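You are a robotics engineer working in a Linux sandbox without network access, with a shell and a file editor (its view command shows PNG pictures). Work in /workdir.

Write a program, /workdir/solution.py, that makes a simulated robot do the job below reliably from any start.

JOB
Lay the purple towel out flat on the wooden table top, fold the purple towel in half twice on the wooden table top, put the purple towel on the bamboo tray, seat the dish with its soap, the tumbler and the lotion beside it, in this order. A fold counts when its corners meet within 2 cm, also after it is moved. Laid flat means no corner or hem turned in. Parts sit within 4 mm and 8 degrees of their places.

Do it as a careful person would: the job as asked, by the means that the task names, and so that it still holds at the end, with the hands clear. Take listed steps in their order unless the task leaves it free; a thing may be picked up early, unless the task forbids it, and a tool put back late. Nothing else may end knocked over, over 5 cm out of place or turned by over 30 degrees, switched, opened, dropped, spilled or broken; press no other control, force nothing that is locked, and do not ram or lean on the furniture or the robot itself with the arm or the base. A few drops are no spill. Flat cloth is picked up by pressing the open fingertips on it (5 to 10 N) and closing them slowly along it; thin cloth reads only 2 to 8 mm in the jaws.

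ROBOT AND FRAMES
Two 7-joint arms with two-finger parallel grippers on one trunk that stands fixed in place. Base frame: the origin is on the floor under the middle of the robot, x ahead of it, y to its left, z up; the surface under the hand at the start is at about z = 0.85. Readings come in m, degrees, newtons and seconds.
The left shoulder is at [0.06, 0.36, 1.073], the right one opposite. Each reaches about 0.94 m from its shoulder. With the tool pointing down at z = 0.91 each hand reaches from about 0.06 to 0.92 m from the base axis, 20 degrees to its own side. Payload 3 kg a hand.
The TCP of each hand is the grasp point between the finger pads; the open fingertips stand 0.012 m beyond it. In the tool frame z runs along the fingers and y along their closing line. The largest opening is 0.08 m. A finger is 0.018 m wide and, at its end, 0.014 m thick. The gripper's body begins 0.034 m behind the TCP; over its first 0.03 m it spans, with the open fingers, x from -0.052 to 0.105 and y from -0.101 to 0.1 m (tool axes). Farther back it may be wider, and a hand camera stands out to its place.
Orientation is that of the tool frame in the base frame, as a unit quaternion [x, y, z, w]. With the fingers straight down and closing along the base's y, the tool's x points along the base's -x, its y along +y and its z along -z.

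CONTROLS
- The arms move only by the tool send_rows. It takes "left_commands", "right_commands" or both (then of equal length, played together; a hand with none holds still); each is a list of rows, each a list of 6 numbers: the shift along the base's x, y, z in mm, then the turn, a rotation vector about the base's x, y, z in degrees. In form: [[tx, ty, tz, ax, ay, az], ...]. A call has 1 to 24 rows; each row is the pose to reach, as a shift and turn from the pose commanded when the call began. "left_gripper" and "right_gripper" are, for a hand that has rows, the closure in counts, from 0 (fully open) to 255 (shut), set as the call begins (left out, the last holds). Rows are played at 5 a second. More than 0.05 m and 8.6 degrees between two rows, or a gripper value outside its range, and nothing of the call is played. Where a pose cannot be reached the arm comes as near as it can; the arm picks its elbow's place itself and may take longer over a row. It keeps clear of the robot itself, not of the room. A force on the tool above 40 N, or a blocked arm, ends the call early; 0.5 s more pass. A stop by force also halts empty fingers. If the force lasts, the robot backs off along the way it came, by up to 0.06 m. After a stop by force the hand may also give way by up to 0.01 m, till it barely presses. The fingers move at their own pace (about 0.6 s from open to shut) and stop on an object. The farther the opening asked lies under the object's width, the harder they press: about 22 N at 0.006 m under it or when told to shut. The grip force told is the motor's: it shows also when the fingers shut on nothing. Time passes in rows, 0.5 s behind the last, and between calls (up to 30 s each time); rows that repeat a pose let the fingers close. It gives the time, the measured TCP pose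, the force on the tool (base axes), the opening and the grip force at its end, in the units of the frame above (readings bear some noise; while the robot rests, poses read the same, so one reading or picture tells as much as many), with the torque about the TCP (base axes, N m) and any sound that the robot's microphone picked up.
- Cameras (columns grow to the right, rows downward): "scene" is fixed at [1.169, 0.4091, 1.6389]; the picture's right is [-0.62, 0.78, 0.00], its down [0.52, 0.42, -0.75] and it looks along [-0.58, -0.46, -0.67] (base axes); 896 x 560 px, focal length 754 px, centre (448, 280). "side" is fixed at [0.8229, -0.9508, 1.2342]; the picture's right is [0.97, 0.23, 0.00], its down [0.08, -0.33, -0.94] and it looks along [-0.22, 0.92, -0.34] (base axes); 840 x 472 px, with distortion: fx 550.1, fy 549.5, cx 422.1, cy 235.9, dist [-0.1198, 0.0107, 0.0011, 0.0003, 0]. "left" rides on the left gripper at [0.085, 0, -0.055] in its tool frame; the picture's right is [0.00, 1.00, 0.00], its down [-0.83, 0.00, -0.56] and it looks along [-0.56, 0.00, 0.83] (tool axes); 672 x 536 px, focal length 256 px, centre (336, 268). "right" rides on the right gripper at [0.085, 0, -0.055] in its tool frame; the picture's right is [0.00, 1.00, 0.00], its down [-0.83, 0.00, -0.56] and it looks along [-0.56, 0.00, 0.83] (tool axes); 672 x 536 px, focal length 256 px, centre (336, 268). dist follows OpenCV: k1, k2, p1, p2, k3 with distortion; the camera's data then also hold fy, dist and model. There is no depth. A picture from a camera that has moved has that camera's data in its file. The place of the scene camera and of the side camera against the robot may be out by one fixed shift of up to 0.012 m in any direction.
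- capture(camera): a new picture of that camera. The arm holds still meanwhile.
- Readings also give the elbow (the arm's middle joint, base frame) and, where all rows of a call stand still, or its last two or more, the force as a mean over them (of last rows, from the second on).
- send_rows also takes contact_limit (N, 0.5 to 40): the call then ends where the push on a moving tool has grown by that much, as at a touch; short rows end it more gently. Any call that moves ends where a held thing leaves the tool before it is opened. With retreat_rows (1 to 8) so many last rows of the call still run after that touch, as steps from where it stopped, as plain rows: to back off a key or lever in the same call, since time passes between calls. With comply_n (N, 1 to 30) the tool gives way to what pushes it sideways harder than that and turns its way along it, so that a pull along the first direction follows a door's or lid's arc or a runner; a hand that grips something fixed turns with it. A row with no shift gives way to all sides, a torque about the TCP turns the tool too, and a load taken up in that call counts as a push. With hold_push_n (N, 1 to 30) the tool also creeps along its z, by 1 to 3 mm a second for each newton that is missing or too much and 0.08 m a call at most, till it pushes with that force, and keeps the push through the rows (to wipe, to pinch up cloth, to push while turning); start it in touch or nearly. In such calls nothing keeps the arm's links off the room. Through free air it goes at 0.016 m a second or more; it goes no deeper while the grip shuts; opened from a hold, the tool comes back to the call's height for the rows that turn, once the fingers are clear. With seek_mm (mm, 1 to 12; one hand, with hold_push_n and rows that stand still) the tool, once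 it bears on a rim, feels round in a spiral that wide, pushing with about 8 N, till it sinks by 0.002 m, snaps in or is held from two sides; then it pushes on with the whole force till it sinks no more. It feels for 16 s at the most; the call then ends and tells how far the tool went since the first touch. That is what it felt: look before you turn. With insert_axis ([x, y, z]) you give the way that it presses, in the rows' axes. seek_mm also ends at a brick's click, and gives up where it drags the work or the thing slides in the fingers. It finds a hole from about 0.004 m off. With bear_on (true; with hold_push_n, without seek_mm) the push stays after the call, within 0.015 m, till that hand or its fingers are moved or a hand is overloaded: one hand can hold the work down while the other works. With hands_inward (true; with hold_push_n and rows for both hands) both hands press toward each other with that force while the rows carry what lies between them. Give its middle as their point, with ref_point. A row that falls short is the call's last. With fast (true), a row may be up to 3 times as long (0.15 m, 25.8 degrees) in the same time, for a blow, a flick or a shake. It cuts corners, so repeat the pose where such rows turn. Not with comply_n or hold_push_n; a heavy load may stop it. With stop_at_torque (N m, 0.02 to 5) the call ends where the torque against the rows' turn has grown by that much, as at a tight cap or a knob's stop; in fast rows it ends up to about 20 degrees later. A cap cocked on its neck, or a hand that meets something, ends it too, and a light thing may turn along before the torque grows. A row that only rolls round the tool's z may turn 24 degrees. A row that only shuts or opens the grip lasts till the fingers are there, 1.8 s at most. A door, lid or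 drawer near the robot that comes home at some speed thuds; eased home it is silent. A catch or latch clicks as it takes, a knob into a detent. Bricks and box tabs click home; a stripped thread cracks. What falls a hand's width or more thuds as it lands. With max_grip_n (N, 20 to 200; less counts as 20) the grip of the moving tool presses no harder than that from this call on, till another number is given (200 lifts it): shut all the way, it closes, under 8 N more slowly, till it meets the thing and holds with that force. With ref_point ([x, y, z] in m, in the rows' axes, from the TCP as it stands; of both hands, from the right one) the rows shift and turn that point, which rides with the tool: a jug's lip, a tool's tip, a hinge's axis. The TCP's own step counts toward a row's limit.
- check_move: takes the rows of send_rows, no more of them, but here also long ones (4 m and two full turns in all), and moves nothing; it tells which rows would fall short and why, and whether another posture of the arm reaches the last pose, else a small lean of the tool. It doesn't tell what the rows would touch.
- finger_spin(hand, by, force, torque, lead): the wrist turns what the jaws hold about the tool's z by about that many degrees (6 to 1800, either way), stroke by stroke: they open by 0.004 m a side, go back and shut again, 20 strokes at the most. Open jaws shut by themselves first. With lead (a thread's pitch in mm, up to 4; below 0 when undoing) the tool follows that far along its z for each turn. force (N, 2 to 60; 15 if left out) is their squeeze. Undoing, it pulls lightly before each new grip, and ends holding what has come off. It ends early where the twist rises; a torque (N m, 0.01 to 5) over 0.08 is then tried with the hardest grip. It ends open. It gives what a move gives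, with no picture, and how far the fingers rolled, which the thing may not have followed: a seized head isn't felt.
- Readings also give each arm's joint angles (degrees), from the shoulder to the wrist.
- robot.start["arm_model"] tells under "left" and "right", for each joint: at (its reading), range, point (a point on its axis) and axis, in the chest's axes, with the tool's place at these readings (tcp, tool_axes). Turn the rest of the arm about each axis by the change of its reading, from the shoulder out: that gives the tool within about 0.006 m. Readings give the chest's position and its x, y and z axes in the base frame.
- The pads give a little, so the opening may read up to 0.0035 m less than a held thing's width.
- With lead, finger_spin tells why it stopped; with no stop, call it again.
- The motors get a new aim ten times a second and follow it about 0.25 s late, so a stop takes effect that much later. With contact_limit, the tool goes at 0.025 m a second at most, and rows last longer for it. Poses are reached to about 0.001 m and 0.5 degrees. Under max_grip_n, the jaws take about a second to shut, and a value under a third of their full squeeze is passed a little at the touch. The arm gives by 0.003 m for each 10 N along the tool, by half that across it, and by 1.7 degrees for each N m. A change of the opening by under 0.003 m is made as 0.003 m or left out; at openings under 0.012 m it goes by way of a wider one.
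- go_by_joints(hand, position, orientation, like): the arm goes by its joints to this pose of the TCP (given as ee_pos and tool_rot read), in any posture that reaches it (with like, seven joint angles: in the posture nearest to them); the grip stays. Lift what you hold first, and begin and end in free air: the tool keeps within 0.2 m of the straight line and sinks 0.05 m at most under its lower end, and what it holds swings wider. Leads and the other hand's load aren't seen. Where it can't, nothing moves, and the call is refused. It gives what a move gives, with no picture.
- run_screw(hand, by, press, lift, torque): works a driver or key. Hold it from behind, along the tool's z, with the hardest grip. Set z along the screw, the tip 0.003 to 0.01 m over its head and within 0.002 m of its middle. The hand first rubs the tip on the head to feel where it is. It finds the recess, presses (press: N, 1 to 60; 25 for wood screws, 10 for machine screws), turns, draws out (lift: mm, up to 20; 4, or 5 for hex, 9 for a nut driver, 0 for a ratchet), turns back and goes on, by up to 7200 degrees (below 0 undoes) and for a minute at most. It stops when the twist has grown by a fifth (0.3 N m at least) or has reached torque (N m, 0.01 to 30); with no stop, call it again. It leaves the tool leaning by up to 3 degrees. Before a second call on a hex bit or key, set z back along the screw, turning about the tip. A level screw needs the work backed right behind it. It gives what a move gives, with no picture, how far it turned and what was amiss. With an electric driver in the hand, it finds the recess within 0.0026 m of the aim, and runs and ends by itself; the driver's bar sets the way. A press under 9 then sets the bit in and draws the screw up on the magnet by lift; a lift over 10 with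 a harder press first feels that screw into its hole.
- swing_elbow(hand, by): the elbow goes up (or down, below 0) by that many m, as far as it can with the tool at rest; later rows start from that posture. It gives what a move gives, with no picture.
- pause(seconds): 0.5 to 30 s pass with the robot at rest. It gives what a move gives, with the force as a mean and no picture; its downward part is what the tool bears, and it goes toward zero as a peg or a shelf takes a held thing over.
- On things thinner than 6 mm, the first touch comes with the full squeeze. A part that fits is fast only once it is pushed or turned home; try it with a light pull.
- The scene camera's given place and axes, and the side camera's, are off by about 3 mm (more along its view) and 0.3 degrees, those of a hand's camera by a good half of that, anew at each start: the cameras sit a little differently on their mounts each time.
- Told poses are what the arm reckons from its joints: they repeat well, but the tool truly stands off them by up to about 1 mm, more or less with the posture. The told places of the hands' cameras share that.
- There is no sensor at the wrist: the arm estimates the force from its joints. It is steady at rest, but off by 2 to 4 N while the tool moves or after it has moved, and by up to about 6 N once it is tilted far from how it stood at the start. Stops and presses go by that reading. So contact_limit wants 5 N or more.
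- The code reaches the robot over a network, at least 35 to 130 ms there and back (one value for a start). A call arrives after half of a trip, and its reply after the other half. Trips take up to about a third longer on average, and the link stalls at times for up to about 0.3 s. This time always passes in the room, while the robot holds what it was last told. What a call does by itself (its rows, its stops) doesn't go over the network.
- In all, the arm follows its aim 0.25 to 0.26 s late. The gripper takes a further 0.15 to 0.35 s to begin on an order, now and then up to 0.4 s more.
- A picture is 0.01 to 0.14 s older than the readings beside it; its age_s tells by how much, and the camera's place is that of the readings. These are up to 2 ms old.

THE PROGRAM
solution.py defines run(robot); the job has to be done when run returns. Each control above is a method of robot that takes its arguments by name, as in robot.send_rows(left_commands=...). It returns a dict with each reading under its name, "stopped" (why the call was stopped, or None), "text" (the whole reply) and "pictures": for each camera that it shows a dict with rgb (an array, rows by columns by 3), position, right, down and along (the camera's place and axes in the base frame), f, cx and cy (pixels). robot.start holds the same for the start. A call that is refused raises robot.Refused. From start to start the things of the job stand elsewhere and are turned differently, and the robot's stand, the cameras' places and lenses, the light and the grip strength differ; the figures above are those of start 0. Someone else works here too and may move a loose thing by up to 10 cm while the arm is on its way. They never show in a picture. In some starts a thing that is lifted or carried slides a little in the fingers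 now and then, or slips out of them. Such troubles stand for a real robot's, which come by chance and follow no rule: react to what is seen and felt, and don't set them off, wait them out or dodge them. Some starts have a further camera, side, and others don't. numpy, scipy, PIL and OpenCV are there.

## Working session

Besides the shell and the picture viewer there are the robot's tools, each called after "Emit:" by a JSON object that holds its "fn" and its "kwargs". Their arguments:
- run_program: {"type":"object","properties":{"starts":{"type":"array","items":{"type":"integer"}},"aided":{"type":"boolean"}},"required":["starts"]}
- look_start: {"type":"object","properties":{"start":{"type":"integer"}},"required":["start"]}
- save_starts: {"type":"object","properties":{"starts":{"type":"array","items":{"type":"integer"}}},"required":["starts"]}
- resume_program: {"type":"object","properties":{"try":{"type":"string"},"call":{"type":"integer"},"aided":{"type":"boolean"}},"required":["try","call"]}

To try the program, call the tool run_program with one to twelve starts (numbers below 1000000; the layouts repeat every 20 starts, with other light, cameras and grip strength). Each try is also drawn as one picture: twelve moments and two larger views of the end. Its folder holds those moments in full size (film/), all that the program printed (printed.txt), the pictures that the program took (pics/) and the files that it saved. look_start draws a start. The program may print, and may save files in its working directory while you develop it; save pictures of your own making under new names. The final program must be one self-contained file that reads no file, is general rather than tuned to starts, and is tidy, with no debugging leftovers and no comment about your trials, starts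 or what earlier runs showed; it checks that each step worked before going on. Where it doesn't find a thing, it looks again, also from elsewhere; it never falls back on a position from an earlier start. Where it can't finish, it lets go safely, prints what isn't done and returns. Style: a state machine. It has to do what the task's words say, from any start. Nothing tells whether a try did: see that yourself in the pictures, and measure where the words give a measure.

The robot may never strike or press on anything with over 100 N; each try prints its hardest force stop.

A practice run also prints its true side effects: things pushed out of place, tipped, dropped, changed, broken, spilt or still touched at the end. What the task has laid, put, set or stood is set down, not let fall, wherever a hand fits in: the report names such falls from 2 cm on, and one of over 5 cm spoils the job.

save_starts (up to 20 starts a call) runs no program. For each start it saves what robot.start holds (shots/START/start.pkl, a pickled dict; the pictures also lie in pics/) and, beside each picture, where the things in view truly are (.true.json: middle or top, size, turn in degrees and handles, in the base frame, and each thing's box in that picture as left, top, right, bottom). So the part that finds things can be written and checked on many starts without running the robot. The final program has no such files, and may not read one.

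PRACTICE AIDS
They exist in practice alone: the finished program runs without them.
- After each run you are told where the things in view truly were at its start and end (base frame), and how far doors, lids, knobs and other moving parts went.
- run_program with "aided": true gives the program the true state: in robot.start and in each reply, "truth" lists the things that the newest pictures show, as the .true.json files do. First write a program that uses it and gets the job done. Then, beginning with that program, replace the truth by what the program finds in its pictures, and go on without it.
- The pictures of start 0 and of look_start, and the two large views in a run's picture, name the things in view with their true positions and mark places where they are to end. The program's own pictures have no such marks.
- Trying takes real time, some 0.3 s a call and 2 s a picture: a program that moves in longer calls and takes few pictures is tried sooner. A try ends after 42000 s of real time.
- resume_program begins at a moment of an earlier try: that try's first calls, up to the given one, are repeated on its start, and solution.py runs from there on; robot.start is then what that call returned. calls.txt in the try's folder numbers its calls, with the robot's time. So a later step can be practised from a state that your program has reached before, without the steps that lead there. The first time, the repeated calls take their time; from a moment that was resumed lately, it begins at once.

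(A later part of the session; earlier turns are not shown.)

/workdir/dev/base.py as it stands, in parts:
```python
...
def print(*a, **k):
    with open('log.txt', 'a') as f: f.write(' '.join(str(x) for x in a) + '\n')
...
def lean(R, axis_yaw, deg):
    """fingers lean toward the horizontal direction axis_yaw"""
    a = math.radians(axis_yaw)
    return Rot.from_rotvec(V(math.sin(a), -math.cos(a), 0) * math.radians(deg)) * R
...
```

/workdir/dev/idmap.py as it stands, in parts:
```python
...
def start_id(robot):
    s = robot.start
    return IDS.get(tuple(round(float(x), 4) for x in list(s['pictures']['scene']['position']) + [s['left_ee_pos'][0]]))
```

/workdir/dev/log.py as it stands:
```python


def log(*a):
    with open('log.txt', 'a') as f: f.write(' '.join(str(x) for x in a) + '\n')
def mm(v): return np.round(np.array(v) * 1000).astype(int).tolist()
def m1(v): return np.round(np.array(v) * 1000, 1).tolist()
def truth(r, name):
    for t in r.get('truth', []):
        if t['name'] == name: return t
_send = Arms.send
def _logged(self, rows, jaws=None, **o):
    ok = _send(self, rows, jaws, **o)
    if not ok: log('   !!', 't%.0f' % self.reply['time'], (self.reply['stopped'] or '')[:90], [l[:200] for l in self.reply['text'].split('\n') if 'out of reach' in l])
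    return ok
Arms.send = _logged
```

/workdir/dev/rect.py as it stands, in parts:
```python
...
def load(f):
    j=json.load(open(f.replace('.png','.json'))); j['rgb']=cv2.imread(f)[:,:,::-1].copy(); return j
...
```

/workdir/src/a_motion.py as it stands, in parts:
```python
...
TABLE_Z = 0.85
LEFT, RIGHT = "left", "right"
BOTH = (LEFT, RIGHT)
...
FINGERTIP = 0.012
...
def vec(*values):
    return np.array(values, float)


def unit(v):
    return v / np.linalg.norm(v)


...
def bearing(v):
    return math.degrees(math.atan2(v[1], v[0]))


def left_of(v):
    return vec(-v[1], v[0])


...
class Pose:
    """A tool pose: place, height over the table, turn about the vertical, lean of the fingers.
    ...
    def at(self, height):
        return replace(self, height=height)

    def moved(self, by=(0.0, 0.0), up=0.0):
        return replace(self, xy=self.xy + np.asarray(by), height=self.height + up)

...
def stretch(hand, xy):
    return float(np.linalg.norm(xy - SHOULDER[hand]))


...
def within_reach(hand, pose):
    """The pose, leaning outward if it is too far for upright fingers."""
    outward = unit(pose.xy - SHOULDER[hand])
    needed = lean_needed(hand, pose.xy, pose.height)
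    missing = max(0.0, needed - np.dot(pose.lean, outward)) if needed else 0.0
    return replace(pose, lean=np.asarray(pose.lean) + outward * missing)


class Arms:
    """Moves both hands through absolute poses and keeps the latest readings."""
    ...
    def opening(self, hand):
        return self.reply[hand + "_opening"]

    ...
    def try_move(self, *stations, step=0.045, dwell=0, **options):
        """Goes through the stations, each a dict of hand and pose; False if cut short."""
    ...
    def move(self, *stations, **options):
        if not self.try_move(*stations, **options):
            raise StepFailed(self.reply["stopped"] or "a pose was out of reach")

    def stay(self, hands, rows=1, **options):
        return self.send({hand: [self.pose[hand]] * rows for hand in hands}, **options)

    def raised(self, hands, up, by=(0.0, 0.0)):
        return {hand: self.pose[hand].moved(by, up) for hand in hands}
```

View /workdir/start0/pics/000_scene.png

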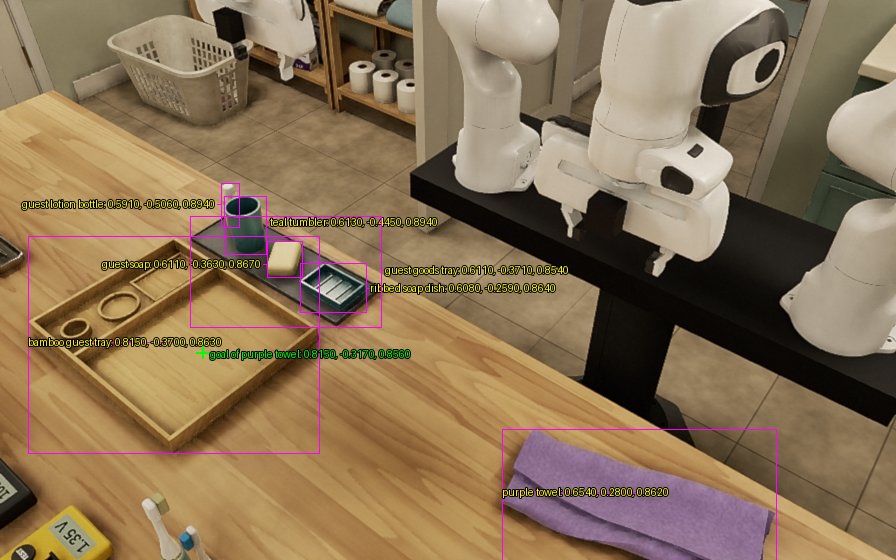

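```bash
cd /workdir; for d in runs/009_*; do echo $d; grep -E "ERR1|ERRT|PINCH F2|HANG2|ERR2|PINCH T|PINCHED|HANG3|DOWN3|ERR3" $d/log.txt | cut -c1-170 | sed -e 's/left//g' | awk '{ if ($1=="PINCH") {print "  ",$1,$2,$3,$4,$5,$6} else print "  ",$0}' ; done | head -130
```

```text
runs/009_start11
   ERR1 [-2, -9, -10] [-7, -8, -10]
   ERRT [-3, -9, -10] [-7, -8, -10] angle -3.0 [2, 6, -12]
   PINCH F2 (0.05, 0.018, 4, 0.005)
   PINCH F2 (0.060000000000000005, 0.018, 4, 0.005)
   HANG2 l o60.0 g0 z149.8 r o59.6 g0 z226.3 [[8, -7, -10], [0, 0, 0], [-287, 13, 0], [-278, 10, -10]]
   ERR2 [[8, -7, -10], [0, 0, 0], [-287, 13, 0], [-278, 10, -10]] 295 [-10, -87, -2] 0.869
   PINCH T (0, 0.07, 0.045) t100
     PINCHED [[8, -7, -10], [0, 0, 0], [-287, 13, 0], [-278, 10, -10]]
     DOWN3 r o0.0 g0 z40.2 [[8, -7, -10], [0, 0, 0], [-287, 13, 0], [-278, 10, -10]]
   ERR3 [[8, -7, -10], [0, 0, 0], [-287, 13, 0], [-278, 10, -10]] 295 [-118, 246, 6] 0.869
runs/009_start111
   ERR1 [-3, -6, -9] [-5, -6, -10]
   ERRT [-4, -5, -10] [-5, -6, -11] angle -2.9 [3, 5, -11]
   PINCH F2 (0.06, 0.018, 10, 0.005)
   HANG2 l o10.6 g21 z191.0 r o8.1 g23 z189.9 [[-6, -11, -21], [0, 0, 0], [-45, 5, -21], [-33, -2, -21]]
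   ERR2 [[15, -14, -13], [0, 0, 0], [-23, 5, -25], [-17, -5, -26]] 42 [-68, -80, 1] 0.894
   PINCH T (1, 0.06, 0.038) t96
     PINCHED [[16, -13, -12], [0, 0, 0], [-21, 5, -26], [-16, -5, -27]]
     HANG3 [[82, 40, -135], [72, 53, -138], [2, 90, -166], [62, 44, -155]]
     DOWN3 r o10.6 g21 z40.3 [[7, -14, -12], [0, 0, 0], [-68, 45, 4], [-12, 3, -7]]
   ERR3 [[7, -14, -13], [0, 0, 0], [-68, 45, 5], [-12, 3, -7]] 95 [3, 22, 20] 0.895
runs/009_start131
   ERR1 [0, -10, -12] [-3, -10, -11]
   ERRT [0, -11, -12] [-3, -10, -11] angle -3.7 [2, 4, -12]
   PINCH F2 (0.05, 0.025, 10, 0.009)
   PINCH F2 (0.060000000000000005, 0.025, 10, 0.009)
   HANG2 l o8.7 g36 z189.8 r o9.0 g30 z190.1 [[-12, 1, -22], [0, 0, 0], [-53, -1, -28], [-35, -10, -32]]
   ERR2 [[15, 0, -20], [0, 0, 0], [-18, -3, -20], [-1, -11, -20]] 33 [-62, -90, 5] 0.887
   PINCH T (2, 0.06, 0.038) t114
     PINCHED [[15, 0, -20], [0, 0, 0], [-16, -2, -20], [0, -11, -20]]
     HANG3 [[22, 89, -119], [43, 85, -96], [-36, 82, -133], [-20, 74, -114]]
     DOWN3 r o10.6 g36 z41.6 [[-2, -2, -19], [0, 0, 0], [-38, -10, -19], [-53, -28, -14]]
   ERR3 [[-12, -4, -12], [0, 0, 0], [-36, -11, -12], [-52, -28, -7]] 59 [42, -3, 25] 0.904
runs/009_start151
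   ERR1 [2, -9, -12] [-2, -8, -11]
   ERRT [1, -9, -13] [-3, -9, -11] angle -3.0 [2, 5, -12]
   PINCH F2 (0.06, 0.025, 10, 0.009)
   PINCH F2 (0.06999999999999999, 0.025, 10, 0.009)
   HANG2 l o69.6 g0 z141.4 r o69.6 g0 z203.3 [[9, -3, -11], [0, 0, 0], [-288, 13, 2], [-279, 14, -11]]
   ERR2 [[9, -3, -11], [0, 0, 0], [-288, 13, 2], [-279, 14, -11]] 297 [-10, -87, -2] 0.868
   PINCH T (3, 0.06, 0.038) t102
     PINCHED [[9, -3, -11], [0, 0, 0], [-288, 13, 2], [-279, 14, -11]]
     HANG3 [[40, 257, -138], [31, 260, -127], [-257, 273, -125], [-248, 274, -138]]
     DOWN3 r o0.0 g12 z40.2 [[9, -3, -11], [0, 0, 0], [-288, 13, 2], [-279, 14, -11]]
   ERR3 [[9, -3, -11], [0, 0, 0], [-288, 13, 2], [-279, 14, -11]] 297 [-119, 244, 7] 0.868
runs/009_start171
   ERR1 [-4, -9, -9] [-5, -7, -10]
   ERRT [-5, -8, -10] [-6, -7, -10] angle -2.3 [3, 5, -12]
   PINCH F2 (0.05, 0.018, 10, 0.009)
   PINCH F2 (0.060000000000000005, 0.018, 10, 0.009)
   HANG2 l o9.2 g28 z190.8 r o8.3 g31 z189.7 [[-8, -6, -20], [0, 0, 0], [-57, 5, -15], [-42, -3, -21]]
   ERR2 [[12, -6, -10], [0, 0, 0], [-31, 6, -15], [0, -6, -15]] 44 [-65, -88, 4] 0.89
   PINCH T (0, 0.06, 0.022) t110
     PINCHED [[12, -6, -11], [0, 0, 0], [-31, 7, -16], [0, -6, -16]]
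     DOWN3 r o10.4 g28 z40.6 [[13, -11, -9], [0, 0, 0], [-43, 17, 7], [-2, -8, -14]]
   ERR3 [[13, -12, -9], [0, 0, 0], [-43, 16, 7], [-2, -8, -14]] 62 [10, 5, 18] 0.889
runs/009_start191
   ERR1 [-4, -7, -10] [-4, -6, -10]
   ERRT [-5, -6, -11] [-5, -6, -10] angle -3.2 [3, 7, -13]
   PINCH F2 (0.06, 0.018, 10, 0.009)
   HANG2 l o8.6 g23 z189.8 r o8.2 g37 z189.4 [[-4, -6, -27], [0, 0, 0], [-44, 6, -33], [-28, -6, -35]]
   ERR2 [[20, -8, -9], [0, 0, 0], [12, -3, -21], [22, -17, -16]] 27 [-66, -86, 4] 0.895
   PINCH T (1, 0.06, 0.022) t91
     PINCHED [[21, -8, -10], [0, 0, 0], [12, -1, -23], [22, -15, -18]]
     HANG3 [[71, 42, -142], [55, 65, -140], [44, 40, -177], [55, 43, -160]]
     DOWN3 r o8.9 g35 z40.8 [[23, -15, -14], [0, 0, 0], [-7, 8, -5], [8, -1, -14]]
   ERR3 [[25, -10, -11], [0, 0, 0], [-7, 4, -4], [7, 3, -14]] 34 [7, 25, 24] 0.907
runs/009_start211
   ERR1 [-3, -7, -11] [-6, -7, -10]
   ERRT [-3, -8, -12] [-6, -7, -10] angle -2.7 [3, 6, -12]
   PINCH F2 (0.05, 0.025, 10, 0.009)
   PINCH F2 (0.060000000000000005, 0.025, 10, 0.009)
   HANG2 l o8.0 g44 z190.5 r o8.0 g38 z190.8 [[-10, -3, -20], [0, 0, 0], [-47, 11, -22], [-27, -4, -25]]
   ERR2 [[14, -11, -21], [0, 0, 0], [-24, 9, -21], [-18, -14, -21]] 42 [-60, -85, 5] 0.887
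   PINCH T (2, 0.06, 0.022) t101
     PINCHED [[19, -9, -15], [0, 0, 0], [-21, 12, -22], [-13, -12, -22]]
     HANG3 [[21, 94, -127], [24, 93, -115], [-38, 58, -148], [19, 92, -143]]
     DOWN3 r o7.8 g38 z40.0 [[12, -1, -5], [0, 0, 0], [-45, 6, -23], [23, -8, -19]]
   ERR3 [[13, -3, -5], [0, 0, 0], [-43, -1, -20], [24, -13, -19]] 68 [28, 5, 23] 0.897
runs/009_start231
   ERR1 [-7, -7, -9] [-9, -6, -10]
   ERRT [-7, -6, -9] [-10, -5, -11] angle -2.7 [3, 5, -11]
   PINCH F2 (0.06, 0.025, 10, 0.009)
   HANG2 l o8.6 g35 z190.3 r o8.3 g35 z190.5 [[-5, -7, -19], [0, 0, 0], [-42, 21, -19], [-24, 9, -20]]
   ERR2 [[13, -11, -10], [0, 0, 0], [-12, 18, -22], [5, 2, -22]] 38 [-66, -85, 1] 0.885
   PINCH T (3, 0.06, 0.022) t97
     PINCHED [[14, -8, -11], [0, 0, 0], [-10, 21, -23], [6, 5, -23]]
     HANG3 [[-73, 35, -126], [-76, 26, -119], [-80, -9, -149], [-86, 26, -135]]
     DOWN3 r o8.6 g31 z41.4 [[9, 15, -11], [0, 0, 0], [-18, -11, -22], [-6, 13, -22]]
   ERR3 [[10, 15, -8], [0, 0, 0], [-15, -12, -20], [-4, 13, -20]] 36 [-7, 27, 20] 0.89
runs/009_start31
   ERR1 [-10, -6, -8] [-6, -5, -10]
   ERRT [-10, -7, -9] [-6, -5, -10] angle -3.4 [2, 5, -12]
   PINCH F2 (0.06, 0.018, 4, 0.005)
   HANG2 l o10.8 g21 z189.1 r o9.9 g17 z190.2 [[-7, -10, -19], [0, 0, 0], [-47, 10, -20], [-33, -1, -17]]
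   ERR2 [[15, -11, -9], [0, 0, 0], [-9, 12, -22], [4, -4, -18]] 33 [-62, -91, 1] 0.891
   PINCH T (1, 0.07, 0.045) t95
     PINCHED [[14, -10, -10], [0, 0, 0], [-10, 13, -23], [3, -2, -19]]
     HANG3 [[84, 34, -107], [75, 40, -108], [60, 42, -137], [72, 28, -123]]
     DOWN3 r o16.9 g20 z40.6 [[12, -14, -10], [0, 0, 0], [-13, 10, -6], [0, -3, -18]]
   ERR3 [[12, -15, -9], [0, 0, 0], [-14, 4, -5], [0, -4, -16]] 32 [15, 11, 20] 0.891
runs/009_start51
   ERR1 [-6, -8, -8] [-4, -7, -10]
   ERRT [-8, -7, -8] [-5, -6, -10] angle -3.7 [2, 4, -11]
   PINCH F2 (0.05, 0.025, 4, 0.005)
   HANG2 l o10.0 g27 z189.9 r o8.8 g21 z189.6 [[-5, -3, -17], [0, 0, 0], [-44, 14, -16], [-25, 3, -16]]
   ERR2 [[7, -3, -13], [0, 0, 0], [-23, 13, -17], [-7, 1, -17]] 34 [-72, -83, 5] 0.887
   PINCH T (2, 0.07, 0.045) t96
     PINCHED [[9, -3, -11], [0, 0, 0], [-18, 18, -18], [-4, 4, -18]]
     HANG3 [[33, 83, -105], [45, 82, -89], [12, 84, -110], [18, 83, -110]]
     DOWN3 r o16.4 g24 z41.9 [[10, -8, -12], [0, 0, 0], [-18, 1, -24], [3, -17, -23]]
   ERR3 [[9, -8, -14], [0, 0, 0], [-20, -4, -19], [5, -18, -19]] 29 [34, 6, 23] 0.896
runs/009_start71
   ERR1 [-2, -6, -11] [-3, -5, -9]
   ERRT [-3, -6, -12] [-3, -5, -10] angle -3.2 [3, 5, -11]
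   PINCH F2 (0.06, 0.025, 4, 0.005)
   HANG2 l o8.4 g44 z189.6 r o7.6 g38 z189.3 [[-4, -4, -20], [0, 0, 0], [-48, 8, -20], [-30, -1, -23]]
   ERR2 [[14, -9, -11], [0, 0, 0], [-10, 6, -22], [7, -10, -21]] 28 [-75, -80, 4] 0.891
   PINCH T (3, 0.07, 0.045) t88
     PINCHED [[15, -8, -9], [0, 0, 0], [-6, 11, -22], [8, -7, -21]]
     HANG3 [[-73, 58, -95], [-82, 50, -81], [-77, 49, -102], [-70, 54, -99]]
     DOWN3 r o13.7 g42 z40.3 [[7, 16, -11], [0, 0, 0], [5, 7, -24], [11, 14, -19]]
   ERR3 [[8, 16, -9], [0, 0, 0], [8, 8, -22], [14, 15, -17]] 20 [-6, 23, 22] 0.903
runs/009_start91
   ERR1 [11, -14, -8] [-1, -13, -11]
   ERRT [10, -16, -9] [-2, -14, -11] angle -3.4 [1, 3, -11]
   PINCH F2 (0.05, 0.018, 10, 0.005)
   PINCH F2 (0.060000000000000005, 0.018, 10, 0.005)
   HANG2 l o60.4 g0 z141.8 r o59.7 g0 z224.4 [[14, -3, -11], [0, 0, 0], [-290, 11, -1], [-273, 20, -10]]
```

```bash
cd /workdir; cat > dev/q1.py <<'EOF'


def TC(A): return np.array(truth(A.last, 'purple towel')['own_corners'])
def spread(C): return int(1000 * max(np.linalg.norm((a - b)[:2]) for a in C for b in C))
def jaw(A, hs): return ' '.join('%s o%.1f h%.0f' % (h[0], A.opening(h) * 1000, A.pose[h].height * 1000) for h in hs)
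def cap(A, tag, *cams):
    for c in cams:
        r = A.robot.capture(camera=c); A.n += 1; t = truth(r, 'purple towel')
        if t: A.last = r
        log('PIC', A.n, tag, c, json.dumps({'tcp': A.reply[c + '_ee_pos'] if c in BOTH else None, 'q': A.reply[c + '_tool_rot'] if c in BOTH else None, 'truth': [t for t in r['truth'] if any(w in t['name'] for w in ('bamboo', 'purple'))]}))
    return truth(A.last, 'purple towel')
def pinch(A, G, op, force=8, tag=''):
    A.move({h: p.at(max(0.06, p.height + 0.04)) for h, p in G.items()}, jaws=op)
    A.move({h: p.moved(up=FINGERTIP) for h, p in G.items()})
    A.stay(G, 4, hold_push_n=force); a = jaw(A, G)
    A.stay(G, 3, hold_push_n=force, jaws=0)
    A.try_move(A.raised(G, 0.004), jaws=0)
    log('PINCH', tag, 't%.0f' % A.reply['time'], a, '|', jaw(A, G))
def unpinch(A, hs, op):
    A.stay(hs, 3, hold_push_n=4, jaws=op); A.move(A.raised(hs, 0.04))
YAW = {LEFT: -90, RIGHT: 90}; SIDE = {LEFT: 1, RIGHT: -1}
def pair(x, y, w, height, tip=0.0):
    return {h: within_reach(h, Pose(vec(x, y + SIDE[h] * w), height, YAW[h], vec(0, -SIDE[h] * tip))) for h in BOTH}
def half(A): return np.linalg.norm(A.pose[LEFT].xy - A.pose[RIGHT].xy) / 2
def run(robot):
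    A = Arms(robot); A.n = 0; A.last = robot.start; sid = start_id(robot); log('start', sid)
    k = STARTS.index(sid)
    T = truth(robot.start, 'wooden table top')['top']; e = T[0] - 0.4; ty = T[1]
    yc = float(np.clip(0.0, ty + 0.28, ty + 0.31))
    A.move({LEFT: Pose(vec(0.5, 0.3), 0.3), RIGHT: Pose(vec(0.52, -0.28), 0.3)}); cap(A, 'V1', LEFT, RIGHT)
    C = TC(A); m = (C[1] + C[2])[:2] / 2
    A.move({LEFT: Pose(m + [0.0, 0], 0.15), RIGHT: Pose(vec(e + 0.1, ty + 0.1), 0.2, 90)}); cap(A, 'V2', LEFT, RIGHT)
    C = TC(A)
    if stretch(RIGHT, C[1, :2]) > 0.77:
        u = unit((C[2] - C[1])[:2]); g = (C[1] + C[2])[:2] / 2 + left_of(u) * 0.025; a = bearing(u) - 90
        A.move({LEFT: Pose(g, 0.06, a), RIGHT: Pose(vec(e + 0.1, ty - 0.0), 0.2, 90)}, jaws=0.04); A.move({LEFT: Pose(g, 0.036, a)}); A.stay([LEFT], 3, hold_push_n=6)
        A.try_move({LEFT: Pose(vec(e + 0.11, yc + 0.05), A.pose[LEFT].height, 0)}, step=0.02, hold_push_n=6); A.move(A.raised([LEFT], 0.05))
        A.move({LEFT: Pose(vec(e + 0.13, yc + 0.05), 0.15)}, jaws=0.08); cap(A, 'SLID', LEFT); C = TC(A)
    u = unit((C[2] - C[1])[:2]); n = left_of(u); a = bearing(u) - 90
    G = {LEFT: Pose(C[2, :2] - u * 0.022 + n * 0.026, 0.016, a - 90), RIGHT: Pose(C[1, :2] + u * 0.022 + n * 0.022, 0.016, a + 90)}
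    A.move({h: p.at(0.11) for h, p in G.items()}); cap(A, 'OVERHEM', LEFT, RIGHT)
    pinch(A, G, 0.03, tag='hem'); w = half(A)
    A.move(A.raised(BOTH, 0.12), step=0.03)
    A.move(pair(e + 0.035, yc, w, 0.36), step=0.035, dwell=1); cap(A, 'HANG0', LEFT, RIGHT)
    end = pair(e + 0.335, yc, w, 0.022); roll = max(abs(p.lean[0]) for p in end.values())
    end = {h: p.at(max(0.022, 0.016 + 0.102 * math.sin(math.radians(roll)) - 0.034 * math.cos(math.radians(roll)))) for h, p in end.items()}
    A.move(pair(e + 0.035, yc, w, 0.31), step=0.025)
    A.try_move(end, step=0.035); log('laid', jaw(A, BOTH), [np.round(p.lean).tolist() for p in A.pose.values()], mm(A.pose[RIGHT].point - end[RIGHT].point))
    A.stay(BOTH, jaws=0.035); A.move(A.raised(BOTH, 0.05, (-0.02, 0)))
    A.move(pair(e + 0.17, yc, 0.1, 0.19), jaws=0.08); t = cap(A, 'FLAT', LEFT, RIGHT, 'scene'); C = TC(A)
    log('FLAT', mm(C - [e, yc, TABLE_Z]), t['lies_open'], t['top_z'], 'sides', mm([np.linalg.norm(C[2] - C[3]), np.linalg.norm(C[1] - C[0])]))
    # fold 1
    ml, mr = (C[2] + C[3])[:2] / 2, (C[0] + C[1])[:2] / 2; u = unit(ml - mr); n = left_of(u); a = bearing(u) - 90; d1 = 0.010
    pinch(A, {LEFT: Pose(ml - u * 0.023 + n * d1, 0.004, a - 90), RIGHT: Pose(mr + u * 0.023 + n * d1, 0.004, a + 90)}, 0.045, tag='F1'); w = half(A)
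    A.move(A.raised(BOTH, 0.12), pair(e + 0.12, yc, w, 0.21), pair(e - 0.05, yc, w, 0.21), step=0.035)
    A.move(pair(e - 0.05, yc, w, 0.16), step=0.025, dwell=1); cap(A, 'HANG1', LEFT); C = TC(A); log('HANG1', jaw(A, BOTH), mm(C[3] - C[2]), mm(C[0] - C[1]), mm(C[:, 2] - TABLE_Z))
    A.move(pair(e + 0.055, yc, w, 0.155), pair(e + 0.215, yc, w, 0.022), step=0.02)
    A.stay(BOTH, jaws=0.06); A.move(A.raised(BOTH, 0.07, (0.01, 0)))
    A.move(pair(e + 0.125, yc, 0.1, 0.16), jaws=0.08); t = cap(A, 'FOLD1', LEFT, RIGHT); C = TC(A)
    log('ERR1 top-bottom', mm(C[3] - C[2]), mm(C[0] - C[1]), 'at', mm(C[2] - [e, yc, TABLE_Z]), mm(C[1] - [e, yc, TABLE_Z]), t['top_z'])
    # turn
    cl, cr = (C[2] + C[3])[:2] / 2, (C[0] + C[1])[:2] / 2; u = unit(cl - cr); a = bearing(u) - 90; g = (cl + cr) / 2 - left_of(u) * 0.085
    A.move({LEFT: Pose(g, 0.08, a - 180), RIGHT: Pose(vec(e + 0.1, yc - 0.33), 0.18, 90)}); A.move({LEFT: Pose(g, 0.024, a - 180)}); A.stay([LEFT], 4, hold_push_n=5); z = A.pose[LEFT].height
    y2 = ty + 0.235
    A.try_move({LEFT: Pose(vec(e + 0.185, ty + 0.305), z, -155)}, {LEFT: Pose(vec(e + 0.185, ty + 0.305), z, -115)}, {LEFT: Pose(vec(e + 0.165, y2), z, -87)}, step=0.015, hold_push_n=5)
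    A.move(A.raised([LEFT], 0.06))
    A.move(pair(e + 0.165, y2, 0.085, 0.15)); t = cap(A, 'TURNED', LEFT, RIGHT); C = TC(A)
    far, near = (C[0] + C[1])[:2] / 2, (C[2] + C[3])[:2] / 2; n = unit(far - near); u = left_of(n); a = bearing(n)
    log('ERRT', mm(C[3] - C[2]), mm(C[0] - C[1]), 'angle %.1f' % a, mm((far + near) / 2 + u * 0.085 - [e + 0.165, y2]))
    op, d2, tip = 0.06, 0.008, 8
    for i in range(3):
        C = TC(A); g = C.mean(0)[:2] - n * d2
        G = {LEFT: Pose(g + u * 0.148, 0.009, a - 90, -u * tip), RIGHT: Pose(g + u * 0.022, 0.009, a + 90, u * tip)}
        pinch(A, G, op, 9, 'F2 %.2f' % op)
        if min(A.opening(h) for h in BOTH) > 0.0062: break
        unpinch(A, BOTH, op); cap(A, 'UNP', LEFT); op += 0.005
    w = half(A)
    A.move(A.raised(BOTH, 0.1), pair(e + 0.1, y2, w, 0.18, tip), pair(e - 0.06, y2, w, 0.18, tip), step=0.03)
    A.move(pair(e - 0.06, y2, w, 0.128, tip), step=0.02, dwell=1); cap(A, 'HANG2', LEFT); C = TC(A); log('HANG2', jaw(A, BOTH), mm(C[[1, 0, 3]] - C[2]), mm(C[:, 2] - TABLE_Z))
    A.move(pair(e + 0.05, y2, w, 0.122, tip), pair(e + 0.19, y2, w, 0.032, tip), step=0.02); cap(A, 'LAID2', LEFT); C = TC(A); log('LAID2', mm(C[[1, 0, 3]] - C[2]))
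    A.stay(BOTH, jaws=0.075); A.move(A.raised(BOTH, 0.07, (0.01, 0)))
    A.move(pair(e + 0.12, y2, 0.085, 0.15), jaws=0.08); t = cap(A, 'FOLD2', LEFT, RIGHT, 'scene'); C = TC(A); order = np.argsort(C[:, 2])
    log('ERR2', order.tolist(), mm(C[order] - C[order[0]]), spread(C), 'corner', mm(C.mean(0) - [e, y2, TABLE_Z]), 'centre', mm(np.array(t['centre']) - [e, y2, TABLE_Z]), t['top_z'])
    # transfer
    d = [0.05, 0.058][k // 4 % 2]; g = vec(C[:, 0].mean() + 0.142 - d, y2); bay = np.array(truth(robot.start, 'bamboo guest tray')['centre'][:2]) + [0, 0.0535] if truth(robot.start, 'bamboo guest tray') else vec(e + 0.28, ty - 0.0165)
    A.move({LEFT: Pose(vec(e + 0.15, y2 + 0.2), 0.15, -90), RIGHT: Pose(g, 0.1, 90)})
    pinch(A, {RIGHT: Pose(g, 0.022, 90)}, 0.08, 10, 'T %.3f' % d); cap(A, 'TP', LEFT); C1 = TC(A); log('  PINCHED', mm(C1[order] - C1[order[0]]))
    tail = 0.15 - d
    A.move({RIGHT: Pose(g + [-0.02, 0], tail + 0.055, 90)}, step=0.02)
    def P(y, h): return {RIGHT: within_reach(RIGHT, Pose(bay + [0, y], h, 0))}
    A.move({**P(0.17, tail + 0.055), LEFT: within_reach(LEFT, Pose(vec(e + 0.22, ty + 0.42), 0.15, -90))}, step=0.03, dwell=1); cap(A, 'HANG3', LEFT, RIGHT); C1 = TC(A); log('  HANG3', jaw(A, [RIGHT]), mm(C1[order] - A.pose[RIGHT].point))
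    yend = 0.075 - tail + 0.005
    if k % 2 == 0: A.try_move(P(0.17, tail + 0.025), P(0.07, tail + 0.02), P(yend, 0.055), step=0.015)
    else: A.try_move(P(0.085, tail + 0.055), P(0.085, tail + 0.025), P(0.035, tail + 0.0), P(yend, 0.055), step=0.015)
    A.try_move(P(yend, 0.042), step=0.01); cap(A, 'DOWN3', RIGHT); C1 = TC(A); log('  DOWN3', jaw(A, [RIGHT]), mm(C1[order] - C1[order[0]]))
    if k // 2 % 2: A.stay([RIGHT], 4, hold_push_n=4); A.stay([RIGHT], 3, hold_push_n=4, jaws=0.08); log('  pressed', jaw(A, [RIGHT]))
    else: A.stay([RIGHT], jaws=0.08)
    A.move(A.raised([RIGHT], 0.06)); A.move({RIGHT: Pose(bay + [-0.05, 0], 0.16, 0)}); t = cap(A, 'TRAY', RIGHT, 'scene'); C = TC(A)
    log('ERR3', k % 2, k // 2 % 2, d, mm(C[order] - C[order[0]]), spread(C), 'corner', mm(C.mean(0)[:2] - bay), 'centre', mm(np.array(t['centre'][:2]) - bay), t['top_z'], 't%.0f' % A.reply['time'])
    A.move({RIGHT: Pose(bay + [0, 0.05], 0.14, -90)}); cap(A, 'TRAY2', RIGHT)
EOF
mk(){ (echo "import json"; echo "STARTS = $1"; shift; cat src/a_motion.py dev/log.py dev/idmap.py "$@") > solution.py; python -c "import ast;ast.parse(open('solution.py').read())"; }
declare -f mk > dev/mk.sh
mk "[12,0,17,5,9,18,2,3,7,13,14,16]" dev/q1.py; python - <<'EOF'
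import pickle,json,glob
for s in [12,0,17,5,9,18,2,3,7,13,14,16]:
    names=set()
    for f in glob.glob(f'/workdir/shots/{s}/pics/*.true.json'):
        j=json.load(open(f)); j=j if isinstance(j,list) else j.get('things',j)
        names|={t['name'] for t in j}
    print(s,[n in names for n in ('wooden table top','purple towel','bamboo guest tray')])
EOF
```

```text
12 [True, True, True]
0 [True, True, True]
17 [True, True, True]
5 [True, True, True]
9 [True, True, True]
18 [True, True, True]
2 [True, True, True]
3 [True, True, True]
7 [True, True, True]
13 [True, True, True]
14 [True, True, True]
16 [True, True, True]
```

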